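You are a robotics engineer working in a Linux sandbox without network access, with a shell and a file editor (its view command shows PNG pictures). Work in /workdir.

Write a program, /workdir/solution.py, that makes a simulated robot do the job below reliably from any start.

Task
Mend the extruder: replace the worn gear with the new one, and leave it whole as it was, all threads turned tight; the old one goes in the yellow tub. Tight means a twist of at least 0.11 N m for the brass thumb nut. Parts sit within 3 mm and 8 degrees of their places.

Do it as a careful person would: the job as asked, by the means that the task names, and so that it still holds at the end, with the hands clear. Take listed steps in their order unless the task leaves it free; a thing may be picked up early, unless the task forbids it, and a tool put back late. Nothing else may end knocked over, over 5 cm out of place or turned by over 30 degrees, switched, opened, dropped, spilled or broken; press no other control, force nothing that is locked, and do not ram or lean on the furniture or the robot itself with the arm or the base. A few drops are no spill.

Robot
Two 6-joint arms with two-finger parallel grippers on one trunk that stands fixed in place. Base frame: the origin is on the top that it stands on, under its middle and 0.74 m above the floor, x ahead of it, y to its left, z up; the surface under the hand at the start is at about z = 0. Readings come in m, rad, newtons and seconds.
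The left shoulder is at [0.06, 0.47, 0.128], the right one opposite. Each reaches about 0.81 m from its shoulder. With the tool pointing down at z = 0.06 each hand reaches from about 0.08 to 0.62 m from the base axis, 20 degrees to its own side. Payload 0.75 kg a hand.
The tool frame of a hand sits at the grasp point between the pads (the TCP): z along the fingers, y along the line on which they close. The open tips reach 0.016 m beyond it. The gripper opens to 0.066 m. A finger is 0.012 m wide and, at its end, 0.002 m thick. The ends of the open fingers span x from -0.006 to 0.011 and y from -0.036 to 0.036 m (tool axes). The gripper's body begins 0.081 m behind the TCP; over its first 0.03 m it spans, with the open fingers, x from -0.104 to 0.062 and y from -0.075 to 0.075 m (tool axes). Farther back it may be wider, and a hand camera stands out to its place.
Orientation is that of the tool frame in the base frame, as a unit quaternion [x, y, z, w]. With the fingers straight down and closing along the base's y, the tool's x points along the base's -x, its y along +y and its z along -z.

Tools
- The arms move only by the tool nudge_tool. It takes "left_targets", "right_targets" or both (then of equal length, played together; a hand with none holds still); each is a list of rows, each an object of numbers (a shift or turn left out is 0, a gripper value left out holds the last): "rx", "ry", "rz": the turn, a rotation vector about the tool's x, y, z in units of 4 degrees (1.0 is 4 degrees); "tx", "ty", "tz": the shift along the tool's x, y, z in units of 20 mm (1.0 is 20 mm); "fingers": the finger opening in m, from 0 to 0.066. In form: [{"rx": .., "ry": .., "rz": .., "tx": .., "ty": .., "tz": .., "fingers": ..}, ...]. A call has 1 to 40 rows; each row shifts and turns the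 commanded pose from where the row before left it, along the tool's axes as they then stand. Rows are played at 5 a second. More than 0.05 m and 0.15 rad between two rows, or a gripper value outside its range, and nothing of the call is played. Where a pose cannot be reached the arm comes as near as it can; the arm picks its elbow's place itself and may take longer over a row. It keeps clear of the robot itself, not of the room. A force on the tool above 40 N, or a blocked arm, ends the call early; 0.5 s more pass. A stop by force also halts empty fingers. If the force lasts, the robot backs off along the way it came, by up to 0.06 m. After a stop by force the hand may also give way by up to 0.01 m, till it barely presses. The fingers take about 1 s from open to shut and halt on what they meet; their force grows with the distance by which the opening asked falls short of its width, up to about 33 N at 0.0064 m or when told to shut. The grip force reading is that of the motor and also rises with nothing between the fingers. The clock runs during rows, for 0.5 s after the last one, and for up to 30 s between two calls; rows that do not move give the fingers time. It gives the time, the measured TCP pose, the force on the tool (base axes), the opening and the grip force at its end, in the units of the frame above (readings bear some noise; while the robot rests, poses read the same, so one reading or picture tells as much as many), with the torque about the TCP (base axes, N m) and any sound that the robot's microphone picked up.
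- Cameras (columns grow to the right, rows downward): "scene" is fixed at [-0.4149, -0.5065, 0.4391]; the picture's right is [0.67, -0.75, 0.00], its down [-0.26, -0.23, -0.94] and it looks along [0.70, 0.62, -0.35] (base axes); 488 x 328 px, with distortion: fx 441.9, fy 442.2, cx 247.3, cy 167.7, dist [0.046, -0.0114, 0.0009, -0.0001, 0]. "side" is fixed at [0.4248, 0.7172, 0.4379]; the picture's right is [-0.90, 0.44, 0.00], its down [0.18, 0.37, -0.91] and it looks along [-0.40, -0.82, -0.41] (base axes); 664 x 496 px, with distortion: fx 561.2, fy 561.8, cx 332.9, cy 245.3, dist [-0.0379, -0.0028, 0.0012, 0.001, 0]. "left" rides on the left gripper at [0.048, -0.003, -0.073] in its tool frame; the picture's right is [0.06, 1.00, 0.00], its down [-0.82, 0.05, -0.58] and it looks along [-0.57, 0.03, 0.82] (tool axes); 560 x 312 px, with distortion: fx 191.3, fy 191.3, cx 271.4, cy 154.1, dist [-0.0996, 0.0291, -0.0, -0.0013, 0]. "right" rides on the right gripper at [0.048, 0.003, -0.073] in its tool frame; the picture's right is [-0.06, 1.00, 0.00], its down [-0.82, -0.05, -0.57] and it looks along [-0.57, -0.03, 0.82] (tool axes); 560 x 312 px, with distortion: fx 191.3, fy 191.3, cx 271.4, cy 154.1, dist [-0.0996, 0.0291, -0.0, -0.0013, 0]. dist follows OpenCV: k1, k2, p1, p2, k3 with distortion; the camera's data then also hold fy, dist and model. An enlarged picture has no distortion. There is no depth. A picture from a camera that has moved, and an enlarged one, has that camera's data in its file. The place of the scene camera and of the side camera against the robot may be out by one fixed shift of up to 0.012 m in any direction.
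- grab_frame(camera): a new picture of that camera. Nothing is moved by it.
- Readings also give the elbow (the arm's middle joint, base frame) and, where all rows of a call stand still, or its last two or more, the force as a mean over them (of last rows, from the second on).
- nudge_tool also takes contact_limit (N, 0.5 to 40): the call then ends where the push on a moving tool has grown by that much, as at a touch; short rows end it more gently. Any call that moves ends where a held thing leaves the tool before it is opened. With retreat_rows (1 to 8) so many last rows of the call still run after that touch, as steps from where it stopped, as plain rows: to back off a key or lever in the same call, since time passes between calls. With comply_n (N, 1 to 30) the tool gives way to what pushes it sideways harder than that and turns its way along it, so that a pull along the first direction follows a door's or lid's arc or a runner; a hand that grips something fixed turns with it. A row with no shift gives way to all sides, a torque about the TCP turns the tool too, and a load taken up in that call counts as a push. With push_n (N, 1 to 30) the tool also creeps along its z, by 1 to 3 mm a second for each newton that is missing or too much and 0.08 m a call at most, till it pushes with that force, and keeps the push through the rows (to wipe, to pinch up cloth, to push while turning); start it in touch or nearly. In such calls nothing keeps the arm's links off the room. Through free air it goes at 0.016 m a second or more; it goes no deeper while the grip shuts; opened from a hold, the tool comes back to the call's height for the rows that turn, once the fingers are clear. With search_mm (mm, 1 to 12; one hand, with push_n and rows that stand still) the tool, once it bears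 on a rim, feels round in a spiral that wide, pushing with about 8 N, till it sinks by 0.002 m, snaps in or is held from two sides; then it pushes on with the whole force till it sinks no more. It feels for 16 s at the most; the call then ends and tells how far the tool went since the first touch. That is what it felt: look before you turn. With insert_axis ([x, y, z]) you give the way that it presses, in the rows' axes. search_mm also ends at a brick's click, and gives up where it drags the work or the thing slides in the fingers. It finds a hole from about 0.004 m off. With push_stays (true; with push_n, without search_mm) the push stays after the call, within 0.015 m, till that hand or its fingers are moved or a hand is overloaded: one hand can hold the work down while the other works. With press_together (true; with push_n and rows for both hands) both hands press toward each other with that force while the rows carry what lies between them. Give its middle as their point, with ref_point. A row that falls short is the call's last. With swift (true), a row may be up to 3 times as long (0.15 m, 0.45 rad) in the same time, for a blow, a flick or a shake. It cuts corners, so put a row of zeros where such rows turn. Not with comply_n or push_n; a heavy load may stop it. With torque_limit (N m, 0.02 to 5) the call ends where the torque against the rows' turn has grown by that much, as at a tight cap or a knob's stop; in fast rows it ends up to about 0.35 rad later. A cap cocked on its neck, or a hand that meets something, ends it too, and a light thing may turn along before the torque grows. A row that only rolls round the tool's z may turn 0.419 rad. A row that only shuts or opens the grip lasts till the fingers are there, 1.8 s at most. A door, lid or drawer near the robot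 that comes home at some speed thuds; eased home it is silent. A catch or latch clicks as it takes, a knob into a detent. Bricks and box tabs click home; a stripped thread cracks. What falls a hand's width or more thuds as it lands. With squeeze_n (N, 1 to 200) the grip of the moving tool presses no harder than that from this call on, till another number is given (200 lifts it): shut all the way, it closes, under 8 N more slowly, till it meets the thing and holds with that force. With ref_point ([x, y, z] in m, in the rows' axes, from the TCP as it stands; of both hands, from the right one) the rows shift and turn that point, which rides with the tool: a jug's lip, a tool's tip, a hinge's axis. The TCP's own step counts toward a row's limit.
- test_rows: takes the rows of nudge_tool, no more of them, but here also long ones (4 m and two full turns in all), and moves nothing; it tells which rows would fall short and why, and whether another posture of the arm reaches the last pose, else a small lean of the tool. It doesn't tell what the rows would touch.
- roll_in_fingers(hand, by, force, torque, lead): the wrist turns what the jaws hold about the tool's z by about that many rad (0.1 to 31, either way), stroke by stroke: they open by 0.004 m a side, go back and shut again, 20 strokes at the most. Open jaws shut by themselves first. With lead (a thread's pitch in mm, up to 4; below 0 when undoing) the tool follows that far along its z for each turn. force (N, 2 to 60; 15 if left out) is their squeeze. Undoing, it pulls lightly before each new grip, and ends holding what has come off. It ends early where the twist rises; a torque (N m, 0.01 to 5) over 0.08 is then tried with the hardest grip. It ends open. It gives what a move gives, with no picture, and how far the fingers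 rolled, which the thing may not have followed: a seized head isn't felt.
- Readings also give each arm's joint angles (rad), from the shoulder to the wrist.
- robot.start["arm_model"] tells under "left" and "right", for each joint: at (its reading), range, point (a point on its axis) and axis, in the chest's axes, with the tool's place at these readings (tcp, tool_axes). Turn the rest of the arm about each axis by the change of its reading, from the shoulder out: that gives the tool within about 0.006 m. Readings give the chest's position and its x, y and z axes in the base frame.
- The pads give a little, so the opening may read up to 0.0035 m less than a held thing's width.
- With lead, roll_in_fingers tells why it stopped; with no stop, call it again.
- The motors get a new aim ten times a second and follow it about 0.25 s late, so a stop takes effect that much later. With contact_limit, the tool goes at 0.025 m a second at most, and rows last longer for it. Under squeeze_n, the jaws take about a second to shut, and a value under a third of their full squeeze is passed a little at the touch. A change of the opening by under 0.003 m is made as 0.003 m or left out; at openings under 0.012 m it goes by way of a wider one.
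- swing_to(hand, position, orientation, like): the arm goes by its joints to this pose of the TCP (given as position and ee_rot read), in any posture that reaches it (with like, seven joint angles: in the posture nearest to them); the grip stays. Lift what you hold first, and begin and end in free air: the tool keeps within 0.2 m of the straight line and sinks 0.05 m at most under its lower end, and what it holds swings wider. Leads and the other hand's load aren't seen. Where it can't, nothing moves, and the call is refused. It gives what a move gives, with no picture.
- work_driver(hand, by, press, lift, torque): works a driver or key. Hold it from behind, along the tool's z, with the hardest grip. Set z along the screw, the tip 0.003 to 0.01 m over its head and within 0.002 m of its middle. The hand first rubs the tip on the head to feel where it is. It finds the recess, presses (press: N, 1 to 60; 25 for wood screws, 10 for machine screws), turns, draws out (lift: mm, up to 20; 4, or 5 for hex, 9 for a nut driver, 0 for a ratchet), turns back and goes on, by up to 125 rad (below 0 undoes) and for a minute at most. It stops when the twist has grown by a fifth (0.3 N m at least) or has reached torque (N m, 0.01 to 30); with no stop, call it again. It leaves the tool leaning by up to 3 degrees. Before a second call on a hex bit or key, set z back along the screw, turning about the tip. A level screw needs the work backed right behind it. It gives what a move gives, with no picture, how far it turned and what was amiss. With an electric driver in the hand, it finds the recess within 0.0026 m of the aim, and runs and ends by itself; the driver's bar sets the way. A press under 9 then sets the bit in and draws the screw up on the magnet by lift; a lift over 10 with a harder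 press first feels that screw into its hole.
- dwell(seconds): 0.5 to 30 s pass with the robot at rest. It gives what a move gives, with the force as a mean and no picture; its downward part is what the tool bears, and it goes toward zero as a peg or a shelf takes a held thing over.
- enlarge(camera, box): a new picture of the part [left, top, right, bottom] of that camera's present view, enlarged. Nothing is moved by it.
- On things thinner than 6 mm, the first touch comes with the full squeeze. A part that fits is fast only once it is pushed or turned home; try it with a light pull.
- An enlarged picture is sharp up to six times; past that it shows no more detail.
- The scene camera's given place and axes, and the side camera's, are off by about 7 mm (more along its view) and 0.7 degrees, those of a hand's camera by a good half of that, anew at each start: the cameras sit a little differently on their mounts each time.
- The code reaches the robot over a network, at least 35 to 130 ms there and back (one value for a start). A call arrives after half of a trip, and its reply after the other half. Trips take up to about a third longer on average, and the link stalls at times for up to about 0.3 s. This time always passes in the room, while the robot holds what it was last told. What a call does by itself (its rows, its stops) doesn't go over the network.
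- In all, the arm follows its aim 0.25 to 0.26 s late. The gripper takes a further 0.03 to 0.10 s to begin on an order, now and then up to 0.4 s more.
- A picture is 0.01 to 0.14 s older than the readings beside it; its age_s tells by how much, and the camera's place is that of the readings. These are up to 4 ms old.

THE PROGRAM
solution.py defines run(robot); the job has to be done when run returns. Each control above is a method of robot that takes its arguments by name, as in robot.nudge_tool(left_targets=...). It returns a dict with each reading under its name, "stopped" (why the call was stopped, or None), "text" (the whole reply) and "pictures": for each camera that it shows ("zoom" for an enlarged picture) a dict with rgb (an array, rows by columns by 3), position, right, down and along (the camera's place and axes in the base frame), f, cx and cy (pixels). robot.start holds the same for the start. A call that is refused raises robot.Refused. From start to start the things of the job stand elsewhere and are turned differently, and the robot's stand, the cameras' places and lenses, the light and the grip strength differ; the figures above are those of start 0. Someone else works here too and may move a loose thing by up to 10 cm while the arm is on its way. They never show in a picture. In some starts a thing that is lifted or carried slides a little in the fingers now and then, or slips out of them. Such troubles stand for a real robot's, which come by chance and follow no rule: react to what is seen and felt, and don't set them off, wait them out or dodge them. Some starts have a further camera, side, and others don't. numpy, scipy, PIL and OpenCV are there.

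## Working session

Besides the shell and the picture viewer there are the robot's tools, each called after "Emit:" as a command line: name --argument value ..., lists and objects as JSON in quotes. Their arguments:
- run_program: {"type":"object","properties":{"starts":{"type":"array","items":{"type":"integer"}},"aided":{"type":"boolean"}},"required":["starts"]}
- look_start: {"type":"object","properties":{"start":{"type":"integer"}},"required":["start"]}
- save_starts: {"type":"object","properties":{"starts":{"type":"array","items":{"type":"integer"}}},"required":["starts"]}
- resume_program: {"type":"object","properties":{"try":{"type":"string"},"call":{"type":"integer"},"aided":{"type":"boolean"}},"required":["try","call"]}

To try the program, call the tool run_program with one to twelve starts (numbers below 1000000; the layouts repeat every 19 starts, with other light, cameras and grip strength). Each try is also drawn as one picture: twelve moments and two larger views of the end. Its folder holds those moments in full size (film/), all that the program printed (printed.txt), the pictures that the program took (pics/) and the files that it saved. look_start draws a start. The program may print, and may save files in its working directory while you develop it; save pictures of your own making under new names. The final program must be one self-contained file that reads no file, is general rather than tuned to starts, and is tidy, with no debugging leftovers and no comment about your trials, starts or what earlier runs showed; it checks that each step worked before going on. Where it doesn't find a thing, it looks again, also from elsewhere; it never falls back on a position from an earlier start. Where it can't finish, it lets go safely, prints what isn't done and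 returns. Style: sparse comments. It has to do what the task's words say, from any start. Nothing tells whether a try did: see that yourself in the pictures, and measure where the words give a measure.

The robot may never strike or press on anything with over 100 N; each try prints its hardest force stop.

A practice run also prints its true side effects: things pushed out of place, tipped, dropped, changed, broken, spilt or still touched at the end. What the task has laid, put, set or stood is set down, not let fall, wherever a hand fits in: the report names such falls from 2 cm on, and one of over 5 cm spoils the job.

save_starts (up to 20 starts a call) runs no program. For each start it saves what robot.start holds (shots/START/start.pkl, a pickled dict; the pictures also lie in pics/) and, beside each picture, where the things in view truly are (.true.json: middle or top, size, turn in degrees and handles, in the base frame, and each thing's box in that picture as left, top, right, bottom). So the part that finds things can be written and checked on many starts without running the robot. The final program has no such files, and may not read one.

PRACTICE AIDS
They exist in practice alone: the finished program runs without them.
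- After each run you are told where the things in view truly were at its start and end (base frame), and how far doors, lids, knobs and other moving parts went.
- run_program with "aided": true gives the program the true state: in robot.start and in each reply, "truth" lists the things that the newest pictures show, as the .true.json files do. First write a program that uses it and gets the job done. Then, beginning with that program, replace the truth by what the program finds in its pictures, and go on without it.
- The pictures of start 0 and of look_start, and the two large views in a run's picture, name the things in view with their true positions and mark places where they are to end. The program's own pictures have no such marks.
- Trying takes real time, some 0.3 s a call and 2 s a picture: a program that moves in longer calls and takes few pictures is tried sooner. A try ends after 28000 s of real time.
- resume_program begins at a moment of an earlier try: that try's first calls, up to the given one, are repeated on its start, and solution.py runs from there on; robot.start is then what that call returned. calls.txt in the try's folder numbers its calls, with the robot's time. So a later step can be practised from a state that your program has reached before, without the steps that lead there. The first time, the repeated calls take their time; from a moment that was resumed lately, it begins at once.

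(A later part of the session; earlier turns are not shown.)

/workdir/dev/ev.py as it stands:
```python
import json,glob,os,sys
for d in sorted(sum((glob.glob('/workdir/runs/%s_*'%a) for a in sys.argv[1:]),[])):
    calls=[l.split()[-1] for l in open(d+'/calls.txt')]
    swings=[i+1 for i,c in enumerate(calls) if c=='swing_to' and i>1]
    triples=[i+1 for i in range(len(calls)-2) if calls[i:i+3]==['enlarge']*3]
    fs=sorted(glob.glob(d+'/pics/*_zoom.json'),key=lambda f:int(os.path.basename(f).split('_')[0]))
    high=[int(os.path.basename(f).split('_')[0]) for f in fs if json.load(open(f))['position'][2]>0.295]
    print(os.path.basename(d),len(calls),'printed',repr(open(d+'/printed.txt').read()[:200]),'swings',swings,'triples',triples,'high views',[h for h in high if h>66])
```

View /workdir/pics/a.png

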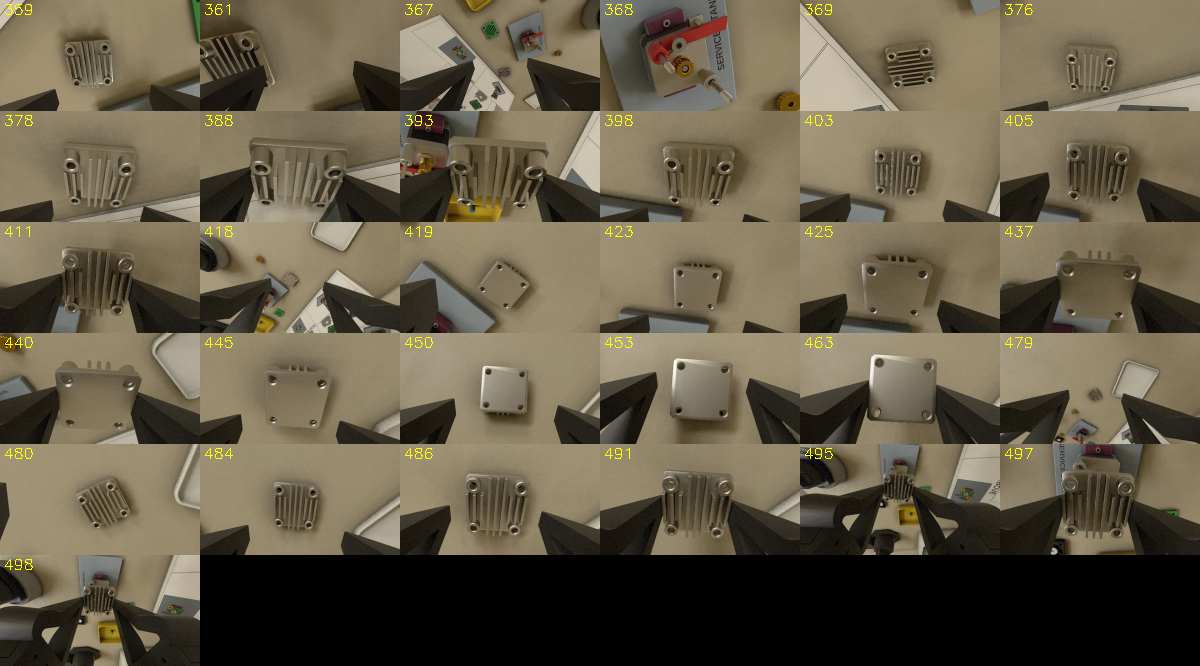

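View /workdir/pics/b.png

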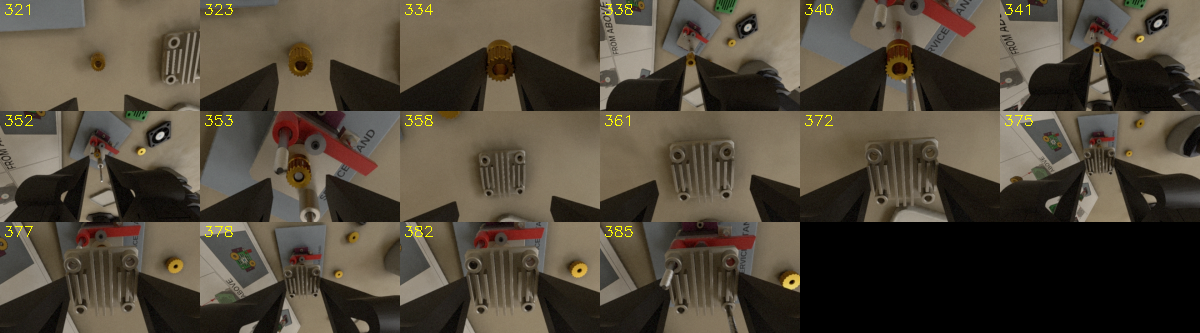

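```bash
cd /workdir && cat src/*.py | cmp - solution.py && cmp solution.py dev/clean_045.py && echo same && wc -l solution.py && python3 -m py_compile solution.py && grep -n "open(\|truth\|imwrite\|\.save(\|pickle" solution.py | head -20; grep -n "#" solution.py | head -80
```

```text
same
1467 solution.py
20:# ---------------------------------------------------------------- geometry
100:# ---------------------------------------------------------------- edge fitting
102:# Colour weights under which the inner side of an edge is the brighter one.
347:    # A shadow's edge can mislead the outline, so the guess itself is refined too.
367:# ---------------------------------------------------------------- shapes
468:# Its base, the clamps, the motor, the studs, and the lever on either side.
500:# ---------------------------------------------------------------- arms
792:# ---------------------------------------------------------------- free places
837:# ---------------------------------------------------------------- the job
848:# Doubts of a guessed pose: across, up (mm), tilt, yaw (degrees).
898:    # ---- moving
932:    # ---- looking
993:            # A held part hides too much to tell the stand's height and tilt.
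1059:    # ---- room for the hand
1128:    # ---- handling
1283:    # ---- nuts
1343:    # ---- the steps
```

Emit:
run_program --starts '[158,159,160,161,162,163,164,165,166,167,168,169]'

```text
start 158: the program ran to its end; ended at 808 s after 598 calls; force stops 0; side effects: none; picture: runs/046_start158/film.png
truly, at the start (base frame, m): extruder motor middle [0.211, 0.017, 0.053], turned -101.0 degrees; idler lever middle [0.2, 0.004, 0.06], turned -101.0 degrees; aluminium spacer middle [0.199, 0.036, 0.06], turned -101.0 degrees; heat sink middle [0.211, 0.017, 0.076], turned -101.0 degrees; cooling fan middle [0.211, 0.017, 0.087], turned -101.0 degrees; fan guard middle [0.211, 0.017, 0.095], turned -101.0 degrees; new gear middle [0.162, 0.193, 0.012], turned -73.0 degrees; brass thumb nut middle [0.199, 0.036, 0.104], turned -101.0 degrees; brass thumb nut middle [0.223, -0.001, 0.104], turned -101.0 degrees; worn gear middle [0.211, 0.017, 0.06], turned -101.0 degrees; yellow tub top [0.203, -0.288, 0.004], turned -64.0 degrees; extruder leaflet middle [0.446, -0.059, 0.133], turned -96.0 degrees; spare part dish middle [0.162, 0.193, 0.006], turned -73.0 degrees; yellow tub middle [0.203, -0.288, 0.015], turned -64.0 degrees; teal t-shirt middle [0.357, -0.552, 0.048], its own corners (two of the hem, then the upper outer ends) [[0.263, -0.561, 0.007], [0.367, -0.534, 0.006], [0.276, -0.682, 0.016], [0.288, -0.493, 0.005]], the middle of its top edge [0.467, -0.585, 0.009], 12% lying open
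truly, at the end (base frame, m): extruder motor middle [0.211, 0.018, 0.053], turned -102.0 degrees; idler lever middle [0.2, 0.004, 0.06], turned -102.0 degrees; aluminium spacer middle [0.199, 0.036, 0.06], turned -102.0 degrees; heat sink middle [0.211, 0.017, 0.076], turned -102.0 degrees; cooling fan middle [0.211, 0.017, 0.087], turned -102.0 degrees; fan guard middle [0.211, 0.017, 0.095], turned -102.0 degrees; brass thumb nut middle [0.199, 0.036, 0.104], turned 174.0 degrees; brass thumb nut middle [0.223, -0.001, 0.104], turned 172.0 degrees; worn gear middle [0.204, -0.284, 0.012], turned -160.0 degrees; yellow tub top [0.204, -0.288, 0.004], turned -64.0 degrees; yellow tub middle [0.204, -0.288, 0.015], turned -64.0 degrees; teal t-shirt middle [0.357, -0.552, 0.048], its own corners (two of the hem, then the upper outer ends) [[0.263, -0.561, 0.007], [0.367, -0.534, 0.006], [0.276, -0.682, 0.016], [0.288, -0.493, 0.005]], the middle of its top edge [0.467, -0.585, 0.009], 12% lying open; spare part dish middle [0.162, 0.193, 0.006], turned -73.0 degrees; wash basket middle [0.365, -0.575, 0.043], turned -90.0 degrees

start 159: the program ran to its end; ended at 905 s after 642 calls; force stops 0; side effects: none; picture: runs/046_start159/film.png
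truly, at the start (base frame, m): extruder motor middle [0.206, 0.009, 0.053], turned -80.0 degrees; idler lever middle [0.201, -0.007, 0.06], turned -80.0 degrees; aluminium spacer middle [0.188, 0.022, 0.06], turned -80.0 degrees; heat sink middle [0.206, 0.009, 0.076], turned -80.0 degrees; cooling fan middle [0.206, 0.009, 0.087], turned -80.0 degrees; fan guard middle [0.206, 0.009, 0.095], turned -80.0 degrees; new gear middle [0.219, 0.229, 0.012], turned -123.0 degrees; brass thumb nut middle [0.188, 0.022, 0.104], turned -80.0 degrees; brass thumb nut middle [0.224, -0.003, 0.104], turned -80.0 degrees; worn gear middle [0.206, 0.009, 0.06], turned -80.0 degrees; yellow tub top [0.24, -0.193, 0.004], turned -87.0 degrees; yellow tub middle [0.24, -0.193, 0.015], turned -87.0 degrees; spare part dish middle [0.219, 0.229, 0.006], turned -123.0 degrees; extruder leaflet middle [0.5, -0.042, 0.133], turned -87.0 degrees; teal t-shirt middle [0.407, -0.502, 0.048], its own corners (two of the hem, then the upper outer ends) [[0.313, -0.51, 0.007], [0.418, -0.483, 0.006], [0.327, -0.631, 0.016], [0.338, -0.443, 0.005]], the middle of its top edge [0.518, -0.535, 0.009], 12% lying open; wash basket middle [0.415, -0.525, 0.043], turned -90.0 degrees
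truly, at the end (base frame, m): extruder motor middle [0.204, 0.011, 0.053], turned -82.0 degrees; idler lever middle [0.199, -0.006, 0.06], turned -82.0 degrees; aluminium spacer middle [0.187, 0.023, 0.06], turned -81.0 degrees; heat sink middle [0.204, 0.01, 0.076], turned -82.0 degrees; cooling fan middle [0.205, 0.011, 0.087], turned -81.0 degrees; fan guard middle [0.205, 0.011, 0.095], turned -81.0 degrees; new gear middle [0.204, 0.01, 0.06], turned -109.0 degrees; brass thumb nut middle [0.187, 0.024, 0.104], turned -144.0 degrees; brass thumb nut middle [0.222, -0.003, 0.104], turned -144.0 degrees; worn gear middle [0.244, -0.188, 0.012], turned -156.0 degrees; yellow tub top [0.241, -0.191, 0.004], turned -87.0 degrees; spare part dish middle [0.219, 0.229, 0.006], turned -123.0 degrees; teal t-shirt middle [0.407, -0.502, 0.048], its own corners (two of the hem, then the upper outer ends) [[0.313, -0.51, 0.007], [0.418, -0.483, 0.006], [0.327, -0.631, 0.016], [0.338, -0.443, 0.005]], the middle of its top edge [0.518, -0.535, 0.009], 12% lying open; yellow tub middle [0.241, -0.191, 0.015], turned -87.0 degrees; wash basket middle [0.415, -0.525, 0.043], turned -90.0 degrees

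start 160: the program ran to its end; ended at 956 s after 729 calls; force stops 0; side effects: none; picture: runs/046_start160/film.png
truly, at the start (base frame, m): extruder motor middle [0.142, -0.092, 0.053], turned -136.0 degrees; idler lever middle [0.125, -0.097, 0.06], turned -136.0 degrees; aluminium spacer middle [0.142, -0.07, 0.06], turned -136.0 degrees; heat sink middle [0.142, -0.092, 0.076], turned -136.0 degrees; cooling fan middle [0.142, -0.092, 0.087], turned -136.0 degrees; fan guard middle [0.142, -0.092, 0.095], turned -136.0 degrees; new gear middle [0.123, 0.233, 0.012], turned -98.0 degrees; brass thumb nut middle [0.142, -0.07, 0.104], turned -136.0 degrees; brass thumb nut middle [0.141, -0.114, 0.104], turned -136.0 degrees; yellow tub top [0.14, -0.29, 0.004], turned -68.0 degrees; teal t-shirt middle [0.307, -0.602, 0.048], its own corners (two of the hem, then the upper outer ends) [[0.213, -0.611, 0.007], [0.317, -0.584, 0.006], [0.226, -0.732, 0.016], [0.238, -0.543, 0.005]], the middle of its top edge [0.417, -0.635, 0.009], 12% lying open; wash basket middle [0.315, -0.625, 0.043], turned -90.0 degrees; extruder leaflet middle [0.391, -0.143, 0.133], turned -100.0 degrees; yellow tub middle [0.14, -0.29, 0.015], turned -68.0 degrees; spare part dish middle [0.123, 0.233, 0.006], turned -98.0 degrees
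truly, at the end (base frame, m): extruder motor middle [0.14, -0.107, 0.053], turned -138.0 degrees; idler lever middle [0.125, -0.111, 0.06], turned -141.0 degrees; aluminium spacer middle [0.141, -0.085, 0.06], turned -138.0 degrees; heat sink middle [0.14, -0.107, 0.076], turned -138.0 degrees; cooling fan middle [0.14, -0.107, 0.087], turned -138.0 degrees; fan guard middle [0.14, -0.107, 0.095], turned -138.0 degrees; new gear middle [0.14, -0.107, 0.06], turned -118.0 degrees; brass thumb nut middle [0.141, -0.085, 0.104], turned 131.0 degrees; brass thumb nut middle [0.139, -0.129, 0.104], turned -143.0 degrees; worn gear middle [0.14, -0.288, 0.012], turned -149.0 degrees; yellow tub top [0.14, -0.289, 0.004], turned -68.0 degrees; yellow tub middle [0.14, -0.289, 0.015], turned -68.0 degrees; spare part dish middle [0.123, 0.233, 0.006], turned -98.0 degrees; teal t-shirt middle [0.307, -0.602, 0.048], its own corners (two of the hem, then the upper outer ends) [[0.213, -0.611, 0.007], [0.317, -0.584, 0.006], [0.226, -0.732, 0.016], [0.238, -0.543, 0.005]], the middle of its top edge [0.417, -0.635, 0.009], 12% lying open; extruder leaflet middle [0.391, -0.143, 0.133], turned -100.0 degrees; wash basket middle [0.315, -0.625, 0.043], turned -90.0 degrees

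start 161: the program ran to its end; ended at 927 s after 667 calls; force stops 0; side effects: none; picture: runs/046_start161/film.png
truly, at the start (base frame, m): extruder motor middle [0.195, 0.066, 0.053], turned -123.0 degrees; idler lever middle [0.18, 0.057, 0.06], turned -123.0 degrees; aluminium spacer middle [0.19, 0.087, 0.06], turned -123.0 degrees; heat sink middle [0.195, 0.066, 0.076], turned -123.0 degrees; cooling fan middle [0.195, 0.066, 0.087], turned -123.0 degrees; fan guard middle [0.195, 0.066, 0.095], turned -123.0 degrees; new gear middle [0.188, 0.273, 0.012], turned -79.0 degrees; brass thumb nut middle [0.19, 0.087, 0.104], turned -123.0 degrees; brass thumb nut middle [0.2, 0.044, 0.104], turned -123.0 degrees; worn gear middle [0.195, 0.066, 0.06], turned -123.0 degrees; yellow tub top [0.178, -0.26, 0.004], turned -103.0 degrees; extruder leaflet middle [0.392, 0.04, 0.133], turned -89.0 degrees; spare part dish middle [0.188, 0.273, 0.006], turned -79.0 degrees; yellow tub middle [0.178, -0.26, 0.015], turned -103.0 degrees
truly, at the end (base frame, m): extruder motor middle [0.195, 0.066, 0.053], turned -123.0 degrees; idler lever middle [0.18, 0.057, 0.06], turned -123.0 degrees; aluminium spacer middle [0.191, 0.087, 0.06], turned -123.0 degrees; heat sink middle [0.195, 0.065, 0.076], turned -123.0 degrees; cooling fan middle [0.195, 0.065, 0.087], turned -123.0 degrees; fan guard middle [0.195, 0.065, 0.095], turned -123.0 degrees; new gear middle [0.195, 0.066, 0.06], turned -105.0 degrees; brass thumb nut middle [0.19, 0.087, 0.104], turned 19.0 degrees; brass thumb nut middle [0.2, 0.044, 0.104], turned 128.0 degrees; worn gear middle [0.179, -0.256, 0.012], turned -152.0 degrees; yellow tub top [0.178, -0.259,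 0.004], turned -103.0 degrees; teal t-shirt middle [0.307, -0.552, 0.048], its own corners (two of the hem, then the upper outer ends) [[0.213, -0.561, 0.007], [0.317, -0.534, 0.006], [0.226, -0.682, 0.016], [0.238, -0.493, 0.005]], the middle of its top edge [0.417, -0.585, 0.009], 12% lying open; yellow tub middle [0.178, -0.259, 0.015], turned -103.0 degrees; spare part dish middle [0.188, 0.273, 0.006], turned -79.0 degrees; wash basket middle [0.315, -0.575, 0.043], turned -90.0 degrees; extruder leaflet middle [0.392, 0.04, 0.133], turned -89.0 degrees

start 162: the program ran to its end; ended at 845 s after 637 calls; force stops 0; side effects: none; picture: runs/046_start162/film.png
truly, at the start (base frame, m): extruder motor middle [0.206, 0.101, 0.053], turned -94.0 degrees; idler lever middle [0.198, 0.086, 0.06], turned -94.0 degrees; aluminium spacer middle [0.192, 0.118, 0.06], turned -94.0 degrees; heat sink middle [0.207, 0.101, 0.076], turned -94.0 degrees; cooling fan middle [0.207, 0.101, 0.087], turned -94.0 degrees; fan guard middle [0.207, 0.101, 0.095], turned -94.0 degrees; new gear middle [0.333, 0.263, 0.012], turned -105.0 degrees; brass thumb nut middle [0.192, 0.118, 0.104], turned -94.0 degrees; brass thumb nut middle [0.221, 0.085, 0.104], turned -94.0 degrees; worn gear middle [0.207, 0.101, 0.06], turned -94.0 degrees; yellow tub top [0.256, -0.229, 0.004], turned -51.0 degrees; spare part dish middle [0.333, 0.263, 0.006], turned -105.0 degrees; extruder leaflet middle [0.509, -0.059, 0.133], turned -96.0 degrees; yellow tub middle [0.256, -0.229, 0.015], turned -51.0 degrees
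truly, at the end (base frame, m): extruder motor middle [0.208, 0.095, 0.053], turned -95.0 degrees; idler lever middle [0.199, 0.083, 0.06], turned -101.0 degrees; aluminium spacer middle [0.194, 0.112, 0.06], turned -94.0 degrees; heat sink middle [0.207, 0.095, 0.076], turned -95.0 degrees; cooling fan middle [0.207, 0.095, 0.087], turned -95.0 degrees; fan guard middle [0.207, 0.095, 0.095], turned -95.0 degrees; new gear middle [0.208, 0.095, 0.06], turned -126.0 degrees; brass thumb nut middle [0.194, 0.112, 0.104], turned -137.0 degrees; brass thumb nut middle [0.222, 0.078, 0.104], turned 157.0 degrees; worn gear middle [0.258, -0.226, 0.012], turned -161.0 degrees; yellow tub top [0.257, -0.228, 0.004], turned -51.0 degrees; yellow tub middle [0.257, -0.228, 0.015], turned -51.0 degrees; spare part dish middle [0.333, 0.263, 0.006], turned -105.0 degrees; teal t-shirt middle [0.407, -0.552, 0.048], its own corners (two of the hem, then the upper outer ends) [[0.313, -0.561, 0.007], [0.417, -0.534, 0.006], [0.326, -0.682, 0.016], [0.338, -0.493, 0.005]], the middle of its top edge [0.517, -0.585, 0.009], 12% lying open; wash basket middle [0.415, -0.575, 0.043], turned -90.0 degrees

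start 163: the program ran to its end; ended at 925 s after 663 calls; force stops 0; side effects: none; picture: runs/046_start163/film.png
truly, at the start (base frame, m): extruder motor middle [0.165, -0.022, 0.053], turned -130.0 degrees; idler lever middle [0.15, -0.029, 0.06], turned -130.0 degrees; aluminium spacer middle [0.163, 0.0, 0.06], turned -130.0 degrees; heat sink middle [0.165, -0.022, 0.076], turned -130.0 degrees; cooling fan middle [0.165, -0.022, 0.087], turned -130.0 degrees; fan guard middle [0.165, -0.022, 0.095], turned -130.0 degrees; new gear middle [0.298, 0.299, 0.012], turned -64.0 degrees; brass thumb nut middle [0.163, 0.0, 0.104], turned -130.0 degrees; brass thumb nut middle [0.167, -0.043, 0.104], turned -130.0 degrees; worn gear middle [0.165, -0.022, 0.06], turned -130.0 degrees; yellow tub top [0.287, -0.234, 0.004], turned -106.0 degrees; extruder leaflet middle [0.498, -0.073, 0.133], turned -90.0 degrees; yellow tub middle [0.287, -0.234, 0.015], turned -106.0 degrees; spare part dish middle [0.298, 0.299, 0.006], turned -64.0 degrees
truly, at the end (base frame, m): extruder motor middle [0.163, -0.023, 0.053], turned -128.0 degrees; idler lever middle [0.147, -0.03, 0.06], turned -128.0 degrees; aluminium spacer middle [0.16, -0.001, 0.06], turned -128.0 degrees; heat sink middle [0.163, -0.023, 0.076], turned -128.0 degrees; cooling fan middle [0.163, -0.023, 0.087], turned -128.0 degrees; fan guard middle [0.162, -0.023, 0.095], turned -128.0 degrees; new gear middle [0.163, -0.023, 0.06], turned -125.0 degrees; brass thumb nut middle [0.16, -0.001, 0.104], turned 159.0 degrees; brass thumb nut middle [0.165, -0.045, 0.104], turned 148.0 degrees; worn gear middle [0.288, -0.229, 0.012], turned -169.0 degrees; yellow tub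 top [0.287, -0.234, 0.004], turned -106.0 degrees; spare part dish middle [0.298, 0.299, 0.006], turned -64.0 degrees; yellow tub middle [0.287, -0.234, 0.015], turned -106.0 degrees; teal t-shirt middle [0.407, -0.552, 0.048], its own corners (two of the hem, then the upper outer ends) [[0.313, -0.56, 0.007], [0.418, -0.533, 0.006], [0.327, -0.681, 0.016], [0.338, -0.493, 0.005]], the middle of its top edge [0.518, -0.585, 0.009], 12% lying open; wash basket middle [0.415, -0.575, 0.043], turned -90.0 degrees

start 164: the program ran to its end; ended at 933 s after 691 calls; force stops 0; side effects: none; picture: runs/046_start164/film.png
truly, at the start (base frame, m): extruder motor middle [0.139, -0.086, 0.053], turned -84.0 degrees; idler lever middle [0.133, -0.102, 0.06], turned -84.0 degrees; aluminium spacer middle [0.122, -0.072, 0.06], turned -84.0 degrees; heat sink middle [0.139, -0.086, 0.076], turned -84.0 degrees; cooling fan middle [0.139, -0.086, 0.087], turned -84.0 degrees; fan guard middle [0.139, -0.086, 0.095], turned -84.0 degrees; new gear middle [0.223, 0.251, 0.012], turned -110.0 degrees; brass thumb nut middle [0.122, -0.072, 0.104], turned -84.0 degrees; brass thumb nut middle [0.156, -0.1, 0.104], turned -84.0 degrees; worn gear middle [0.139, -0.086, 0.06], turned -84.0 degrees; teal t-shirt middle [0.407, -0.552, 0.048], its own corners (two of the hem, then the upper outer ends) [[0.313, -0.56, 0.007], [0.418, -0.533, 0.006], [0.327, -0.681, 0.016], [0.338, -0.493, 0.005]], the middle of its top edge [0.518, -0.585, 0.009], 12% lying open; yellow tub middle [0.253, -0.291, 0.015], turned -97.0 degrees; wash basket middle [0.415, -0.575, 0.043], turned -90.0 degrees; extruder leaflet middle [0.486, -0.038, 0.133], turned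 -81.0 degrees; spare part dish middle [0.223, 0.251, 0.006], turned -110.0 degrees
truly, at the end (base frame, m): extruder motor middle [0.139, -0.086, 0.053], turned -84.0 degrees; idler lever middle [0.133, -0.102, 0.06], turned -84.0 degrees; aluminium spacer middle [0.122, -0.072, 0.06], turned -85.0 degrees; heat sink middle [0.139, -0.085, 0.076], turned -84.0 degrees; cooling fan middle [0.139, -0.086, 0.087], turned -84.0 degrees; fan guard middle [0.139, -0.085, 0.095], turned -85.0 degrees; new gear middle [0.139, -0.086, 0.06], turned -84.0 degrees; brass thumb nut middle [0.122, -0.072, 0.104], turned -151.0 degrees; brass thumb nut middle [0.156, -0.1, 0.104], turned -143.0 degrees; worn gear middle [0.255, -0.287, 0.012], turned -176.0 degrees; yellow tub top [0.254, -0.289, 0.004], turned -97.0 degrees; yellow tub middle [0.254, -0.289, 0.015], turned -97.0 degrees; spare part dish middle [0.223, 0.251, 0.006], turned -110.0 degrees; teal t-shirt middle [0.407, -0.552, 0.048], its own corners (two of the hem, then the upper outer ends) [[0.313, -0.56, 0.007], [0.418, -0.533, 0.006], [0.327, -0.681, 0.016], [0.338, -0.493, 0.005]], the middle of its top edge [0.518, -0.585, 0.009], 12% lying open; wash basket middle [0.415, -0.575, 0.043], turned -90.0 degrees

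start 165: the program ran to its end; ended at 880 s after 631 calls; force stops 0; side effects: none; picture: runs/046_start165/film.png
truly, at the start (base frame, m): extruder motor middle [0.123, 0.114, 0.053], turned -92.0 degrees; idler lever middle [0.115, 0.099, 0.06], turned -92.0 degrees; aluminium spacer middle [0.108, 0.13, 0.06], turned -92.0 degrees; heat sink middle [0.123, 0.114, 0.076], turned -92.0 degrees; cooling fan middle [0.123, 0.114, 0.087], turned -92.0 degrees; fan guard middle [0.123, 0.114, 0.095], turned -92.0 degrees; new gear middle [0.212, 0.288, 0.012], turned -86.0 degrees; brass thumb nut middle [0.108, 0.13, 0.104], turned -92.0 degrees; brass thumb nut middle [0.138, 0.098, 0.104], turned -92.0 degrees; teal t-shirt middle [0.357, -0.502, 0.048], its own corners (two of the hem, then the upper outer ends) [[0.263, -0.511, 0.007], [0.367, -0.484, 0.006], [0.276, -0.632, 0.016], [0.288, -0.443, 0.005]], the middle of its top edge [0.467, -0.535, 0.009], 12% lying open; wash basket middle [0.365, -0.525, 0.043], turned -90.0 degrees; yellow tub middle [0.256, -0.253, 0.015], turned -87.0 degrees; spare part dish middle [0.212, 0.288, 0.006], turned -86.0 degrees; extruder leaflet middle [0.454, 0.056, 0.133], turned -89.0 degrees
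truly, at the end (base frame, m): extruder motor middle [0.123, 0.117, 0.053], turned -92.0 degrees; idler lever middle [0.115, 0.102, 0.06], turned -92.0 degrees; aluminium spacer middle [0.109, 0.133, 0.06], turned -92.0 degrees; heat sink middle [0.123, 0.117, 0.076], turned -92.0 degrees; cooling fan middle [0.123, 0.117, 0.087], turned -92.0 degrees; fan guard middle [0.123, 0.116, 0.095], turned -92.0 degrees; new gear middle [0.124, 0.117, 0.06], turned -89.0 degrees; brass thumb nut middle [0.109, 0.133, 0.104], turned -169.0 degrees; brass thumb nut middle [0.138, 0.101, 0.104], turned -159.0 degrees; spare part dish middle [0.212, 0.288, 0.006], turned -86.0 degrees; teal t-shirt middle [0.357, -0.502, 0.048], its own corners (two of the hem, then the upper outer ends) [[0.263, -0.511, 0.007], [0.367, -0.484, 0.006], [0.276, -0.632, 0.016], [0.288, -0.443, 0.005]], the middle of its top edge [0.467, -0.535, 0.009], 12% lying open; yellow tub middle [0.257, -0.252, 0.015], turned -86.0 degrees; wash basket middle [0.365, -0.525, 0.043], turned -90.0 degrees

start 166: the program ran to its end; ended at 876 s after 637 calls; force stops 0; side effects: none; picture: runs/046_start166/film.png
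truly, at the start (base frame, m): extruder motor middle [0.178, 0.064, 0.053], turned -135.0 degrees; idler lever middle [0.162, 0.059, 0.06], turned -135.0 degrees; aluminium spacer middle [0.178, 0.086, 0.06], turned -135.0 degrees; heat sink middle [0.178, 0.064, 0.076], turned -135.0 degrees; cooling fan middle [0.178, 0.064, 0.087], turned -135.0 degrees; fan guard middle [0.178, 0.064, 0.095], turned -135.0 degrees; new gear middle [0.243, 0.247, 0.012], turned -64.0 degrees; brass thumb nut middle [0.178, 0.086, 0.104], turned -135.0 degrees; brass thumb nut middle [0.178, 0.042, 0.104], turned -135.0 degrees; worn gear middle [0.178, 0.064, 0.06], turned -135.0 degrees; yellow tub top [0.228, -0.255, 0.004], turned -116.0 degrees; extruder leaflet middle [0.457, -0.056, 0.133], turned -95.0 degrees; spare part dish middle [0.243, 0.247, 0.006], turned -64.0 degrees; yellow tub middle [0.228, -0.255, 0.015], turned -116.0 degrees
truly, at the end (base frame, m): extruder motor middle [0.177, 0.065, 0.053], turned -136.0 degrees; idler lever middle [0.161, 0.059, 0.06], turned -136.0 degrees; aluminium spacer middle [0.178, 0.087, 0.06], turned -136.0 degrees; heat sink middle [0.178, 0.064, 0.076], turned -136.0 degrees; cooling fan middle [0.178, 0.065, 0.087], turned -137.0 degrees; fan guard middle [0.178, 0.064, 0.095], turned -137.0 degrees; new gear middle [0.177, 0.065, 0.06], turned -118.0 degrees; brass thumb nut middle [0.178, 0.086, 0.104], turned 90.0 degrees; brass thumb nut middle [0.177, 0.043, 0.104], turned 107.0 degrees; worn gear middle [0.229, -0.251, 0.012], turned -126.0 degrees; yellow tub top [0.228, -0.254, 0.004], turned -116.0 degrees; yellow tub middle [0.228, -0.254, 0.015], turned -116.0 degrees; spare part dish middle [0.243, 0.247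, 0.006], turned -64.0 degrees; teal t-shirt middle [0.357, -0.552, 0.048], its own corners (two of the hem, then the upper outer ends) [[0.263, -0.561, 0.007], [0.367, -0.534, 0.006], [0.276, -0.682, 0.016], [0.288, -0.493, 0.005]], the middle of its top edge [0.467, -0.585, 0.009], 12% lying open; wash basket middle [0.365, -0.575, 0.043], turned -90.0 degrees

start 167: the program ran to its end; ended at 871 s after 641 calls; force stops 0; side effects: none; picture: runs/046_start167/film.png
truly, at the start (base frame, m): extruder motor middle [0.208, 0.029, 0.053], turned -141.0 degrees; idler lever middle [0.191, 0.025, 0.06], turned -141.0 degrees; aluminium spacer middle [0.21, 0.05, 0.06], turned -141.0 degrees; heat sink middle [0.208, 0.029, 0.076], turned -141.0 degrees; cooling fan middle [0.208, 0.029, 0.087], turned -141.0 degrees; fan guard middle [0.208, 0.029, 0.095], turned -141.0 degrees; new gear middle [0.228, 0.2, 0.012], turned -85.0 degrees; brass thumb nut middle [0.21, 0.05, 0.104], turned -141.0 degrees; brass thumb nut middle [0.205, 0.007, 0.104], turned -141.0 degrees; worn gear middle [0.208, 0.029, 0.06], turned -141.0 degrees; yellow tub top [0.234, -0.229, 0.004], turned -78.0 degrees; spare part dish middle [0.228, 0.2, 0.006], turned -85.0 degrees; extruder leaflet middle [0.494, -0.062, 0.133], turned -101.0 degrees; yellow tub middle [0.234, -0.229, 0.015], turned -78.0 degrees
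truly, at the end (base frame, m): extruder motor middle [0.207, 0.029, 0.053], turned -141.0 degrees; idler lever middle [0.19, 0.025, 0.06], turned -142.0 degrees; aluminium spacer middle [0.21, 0.051, 0.06], turned -141.0 degrees; heat sink middle [0.207, 0.028, 0.076], turned -141.0 degrees; cooling fan middle [0.208, 0.028, 0.087], turned -141.0 degrees; fan guard middle [0.207, 0.029, 0.095], turned -142.0 degrees; new gear middle [0.207, 0.029, 0.06], turned -139.0 degrees; brass thumb nut middle [0.21, 0.051, 0.104], turned 74.0 degrees; brass thumb nut middle [0.205, 0.007, 0.104], turned 82.0 degrees; worn gear middle [0.236, -0.225, 0.012], turned -159.0 degrees; yellow tub top [0.235, -0.228, 0.004], turned -78.0 degrees; yellow tub middle [0.235, -0.228, 0.015], turned -78.0 degrees; spare part dish middle [0.228, 0.2, 0.006], turned -85.0 degrees; teal t-shirt middle [0.407, -0.552, 0.048], its own corners (two of the hem, then the upper outer ends) [[0.313, -0.56, 0.007], [0.418, -0.533, 0.006], [0.327, -0.681, 0.016], [0.338, -0.493, 0.005]], the middle of its top edge [0.518, -0.585, 0.009], 12% lying open; wash basket middle [0.415, -0.575, 0.043], turned -90.0 degrees

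start 168: the program ran to its end; ended at 948 s after 701 calls; force stops 0; side effects: none; picture: runs/046_start168/film.png
truly, at the start (base frame, m): extruder motor middle [0.262, 0.004, 0.053], turned -96.0 degrees; idler lever middle [0.253, -0.01, 0.06], turned -96.0 degrees; aluminium spacer middle [0.248, 0.022, 0.06], turned -96.0 degrees; heat sink middle [0.262, 0.004, 0.076], turned -96.0 degrees; cooling fan middle [0.262, 0.004, 0.087], turned -96.0 degrees; fan guard middle [0.262, 0.004, 0.095], turned -96.0 degrees; new gear middle [0.224, 0.326, 0.012], turned -127.0 degrees; brass thumb nut middle [0.248, 0.022, 0.104], turned -96.0 degrees; brass thumb nut middle [0.275, -0.013, 0.104], turned -96.0 degrees; worn gear middle [0.262, 0.004, 0.06], turned -96.0 degrees; yellow tub top [0.168, -0.173, 0.004], turned -71.0 degrees; extruder leaflet middle [0.449, 0.023, 0.133], turned -92.0 degrees; yellow tub middle [0.168, -0.173, 0.015], turned -71.0 degrees; spare part dish middle [0.224, 0.326, 0.006], turned -127.0 degrees
truly, at the end (base frame, m): extruder motor middle [0.262, 0.004, 0.053], turned -96.0 degrees; idler lever middle [0.253, -0.01, 0.06], turned -96.0 degrees; aluminium spacer middle [0.248, 0.022, 0.06], turned -96.0 degrees; heat sink middle [0.262, 0.004, 0.076], turned -97.0 degrees; cooling fan middle [0.262, 0.004, 0.087], turned -97.0 degrees; fan guard middle [0.262, 0.004, 0.095], turned -97.0 degrees; new gear middle [0.262, 0.004, 0.06], turned -153.0 degrees; brass thumb nut middle [0.248, 0.022, 0.104], turned 167.0 degrees; brass thumb nut middle [0.275, -0.013, 0.104], turned 166.0 degrees; worn gear middle [0.171, -0.171, 0.012], turned -146.0 degrees; yellow tub top [0.168, -0.172,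 0.004], turned -71.0 degrees; spare part dish middle [0.224, 0.326, 0.006], turned -127.0 degrees; teal t-shirt middle [0.357, -0.502, 0.048], its own corners (two of the hem, then the upper outer ends) [[0.263, -0.511, 0.007], [0.368, -0.483, 0.006], [0.277, -0.631, 0.016], [0.288, -0.443, 0.005]], the middle of its top edge [0.468, -0.535, 0.009], 12% lying open; wash basket middle [0.365, -0.525, 0.043], turned -90.0 degrees; yellow tub middle [0.168, -0.172, 0.015], turned -71.0 degrees

start 169: the program ran to its end; ended at 862 s after 639 calls; force stops 0; side effects: none; picture: runs/046_start169/film.png
truly, at the start (base frame, m): extruder motor middle [0.236, -0.04, 0.053], turned -111.0 degrees; idler lever middle [0.223, -0.052, 0.06], turned -111.0 degrees; aluminium spacer middle [0.227, -0.02, 0.06], turned -111.0 degrees; heat sink middle [0.236, -0.04, 0.076], turned -111.0 degrees; cooling fan middle [0.236, -0.04, 0.087], turned -111.0 degrees; fan guard middle [0.236, -0.04, 0.095], turned -111.0 degrees; new gear middle [0.14, 0.269, 0.012], turned -122.0 degrees; brass thumb nut middle [0.227, -0.02, 0.104], turned -111.0 degrees; brass thumb nut middle [0.245, -0.06, 0.104], turned -111.0 degrees; worn gear middle [0.236, -0.04, 0.06], turned -111.0 degrees; extruder leaflet middle [0.42, -0.02, 0.133], turned -91.0 degrees; yellow tub middle [0.175, -0.246, 0.015], turned -65.0 degrees; spare part dish middle [0.14, 0.269, 0.006], turned -122.0 degrees; teal t-shirt middle [0.307, -0.552, 0.048], its own corners (two of the hem, then the upper outer ends) [[0.213, -0.561, 0.007], [0.317, -0.534, 0.006], [0.226, -0.682, 0.016], [0.238, -0.493, 0.005]], the middle of its top edge [0.417, -0.585, 0.009], 12% lying open
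truly, at the end (base frame, m): extruder motor middle [0.236, -0.041, 0.053], turned -111.0 degrees; idler lever middle [0.223, -0.052, 0.06], turned -111.0 degrees; aluminium spacer middle [0.227, -0.021, 0.06], turned -111.0 degrees; heat sink middle [0.236, -0.04, 0.076], turned -111.0 degrees; cooling fan middle [0.236, -0.04, 0.087], turned -111.0 degrees; fan guard middle [0.236, -0.04, 0.095], turned -111.0 degrees; new gear middle [0.236, -0.041, 0.06], turned -124.0 degrees; brass thumb nut middle [0.227, -0.021, 0.104], turned -173.0 degrees; brass thumb nut middle [0.245, -0.061, 0.104], turned -167.0 degrees; worn gear middle [0.176, -0.24, 0.012], turned -152.0 degrees; yellow tub top [0.175, -0.245, 0.004], turned -65.0 degrees; spare part dish middle [0.14, 0.269, 0.006], turned -122.0 degrees; teal t-shirt middle [0.307, -0.552, 0.048], its own corners (two of the hem, then the upper outer ends) [[0.213, -0.561, 0.007], [0.317, -0.534, 0.006], [0.226, -0.682, 0.016], [0.238, -0.493, 0.005]], the middle of its top edge [0.417, -0.585, 0.009], 12% lying open; yellow tub middle [0.175, -0.245, 0.015], turned -65.0 degrees; wash basket middle [0.315, -0.575, 0.043], turned -90.0 degrees
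```

```bash
cd /workdir && python3 dev/ev.py 046; for s in 158 160 162 165; do echo "--- $s"; cat runs/046_start$s/printed.txt | head -20; ls runs/046_start$s | head; ls runs/046_start$s/pics | wc -l; done; cat dev/sheet.py
```

```text
046_start158 598 printed '' swings [] triples [] high views []
046_start159 642 printed '' swings [] triples [] high views []
046_start160 729 printed '' swings [] triples [] high views [536, 537, 539, 540]
046_start161 667 printed '' swings [] triples [] high views []
046_start162 637 printed '' swings [] triples [] high views []
046_start163 663 printed '' swings [] triples [] high views [296, 297]
046_start164 691 printed '' swings [] triples [] high views [302, 303]
046_start165 631 printed '' swings [] triples [] high views []
046_start166 637 printed '' swings [] triples [] high views []
046_start167 641 printed '' swings [] triples [] high views []
046_start168 701 printed '' swings [] triples [] high views []
046_start169 639 printed '' swings [] triples [] high views []
--- 158
calls.txt
film
film.png
pics
printed.txt
solution.py
294
--- 160
calls.txt
film
film.png
pics
printed.txt
solution.py
326
--- 162
calls.txt
film
film.png
pics
printed.txt
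solution.py
300
--- 165
calls.txt
film
film.png
pics
printed.txt
solution.py
296
import sys,glob,cv2,numpy as np
run,cols,w=sys.argv[1],int(sys.argv[2]),int(sys.argv[3]); lo,hi=int(sys.argv[4]),int(sys.argv[5])
ims=[]
for f in sorted(glob.glob(f'/workdir/runs/{run}/pics/*zoom.png'),key=lambda f:int(f.split('/')[-1].split('_')[0])):
    n=int(f.split('/')[-1].split('_')[0])
    if lo<=n<=hi:
        im=cv2.resize(cv2.imread(f),(w,int(w*312/560)),interpolation=cv2.INTER_AREA); im=(255*(im/255.)**.75).astype(np.uint8); cv2.putText(im,str(n),(3,14),0,.5,(0,255,255)); ims.append(im)
while len(ims)%cols: ims.append(ims[0]*0)
cv2.imwrite('/workdir/pics/m.png',np.vstack([np.hstack(ims[i:i+cols]) for i in range(0,len(ims),cols)]))
```

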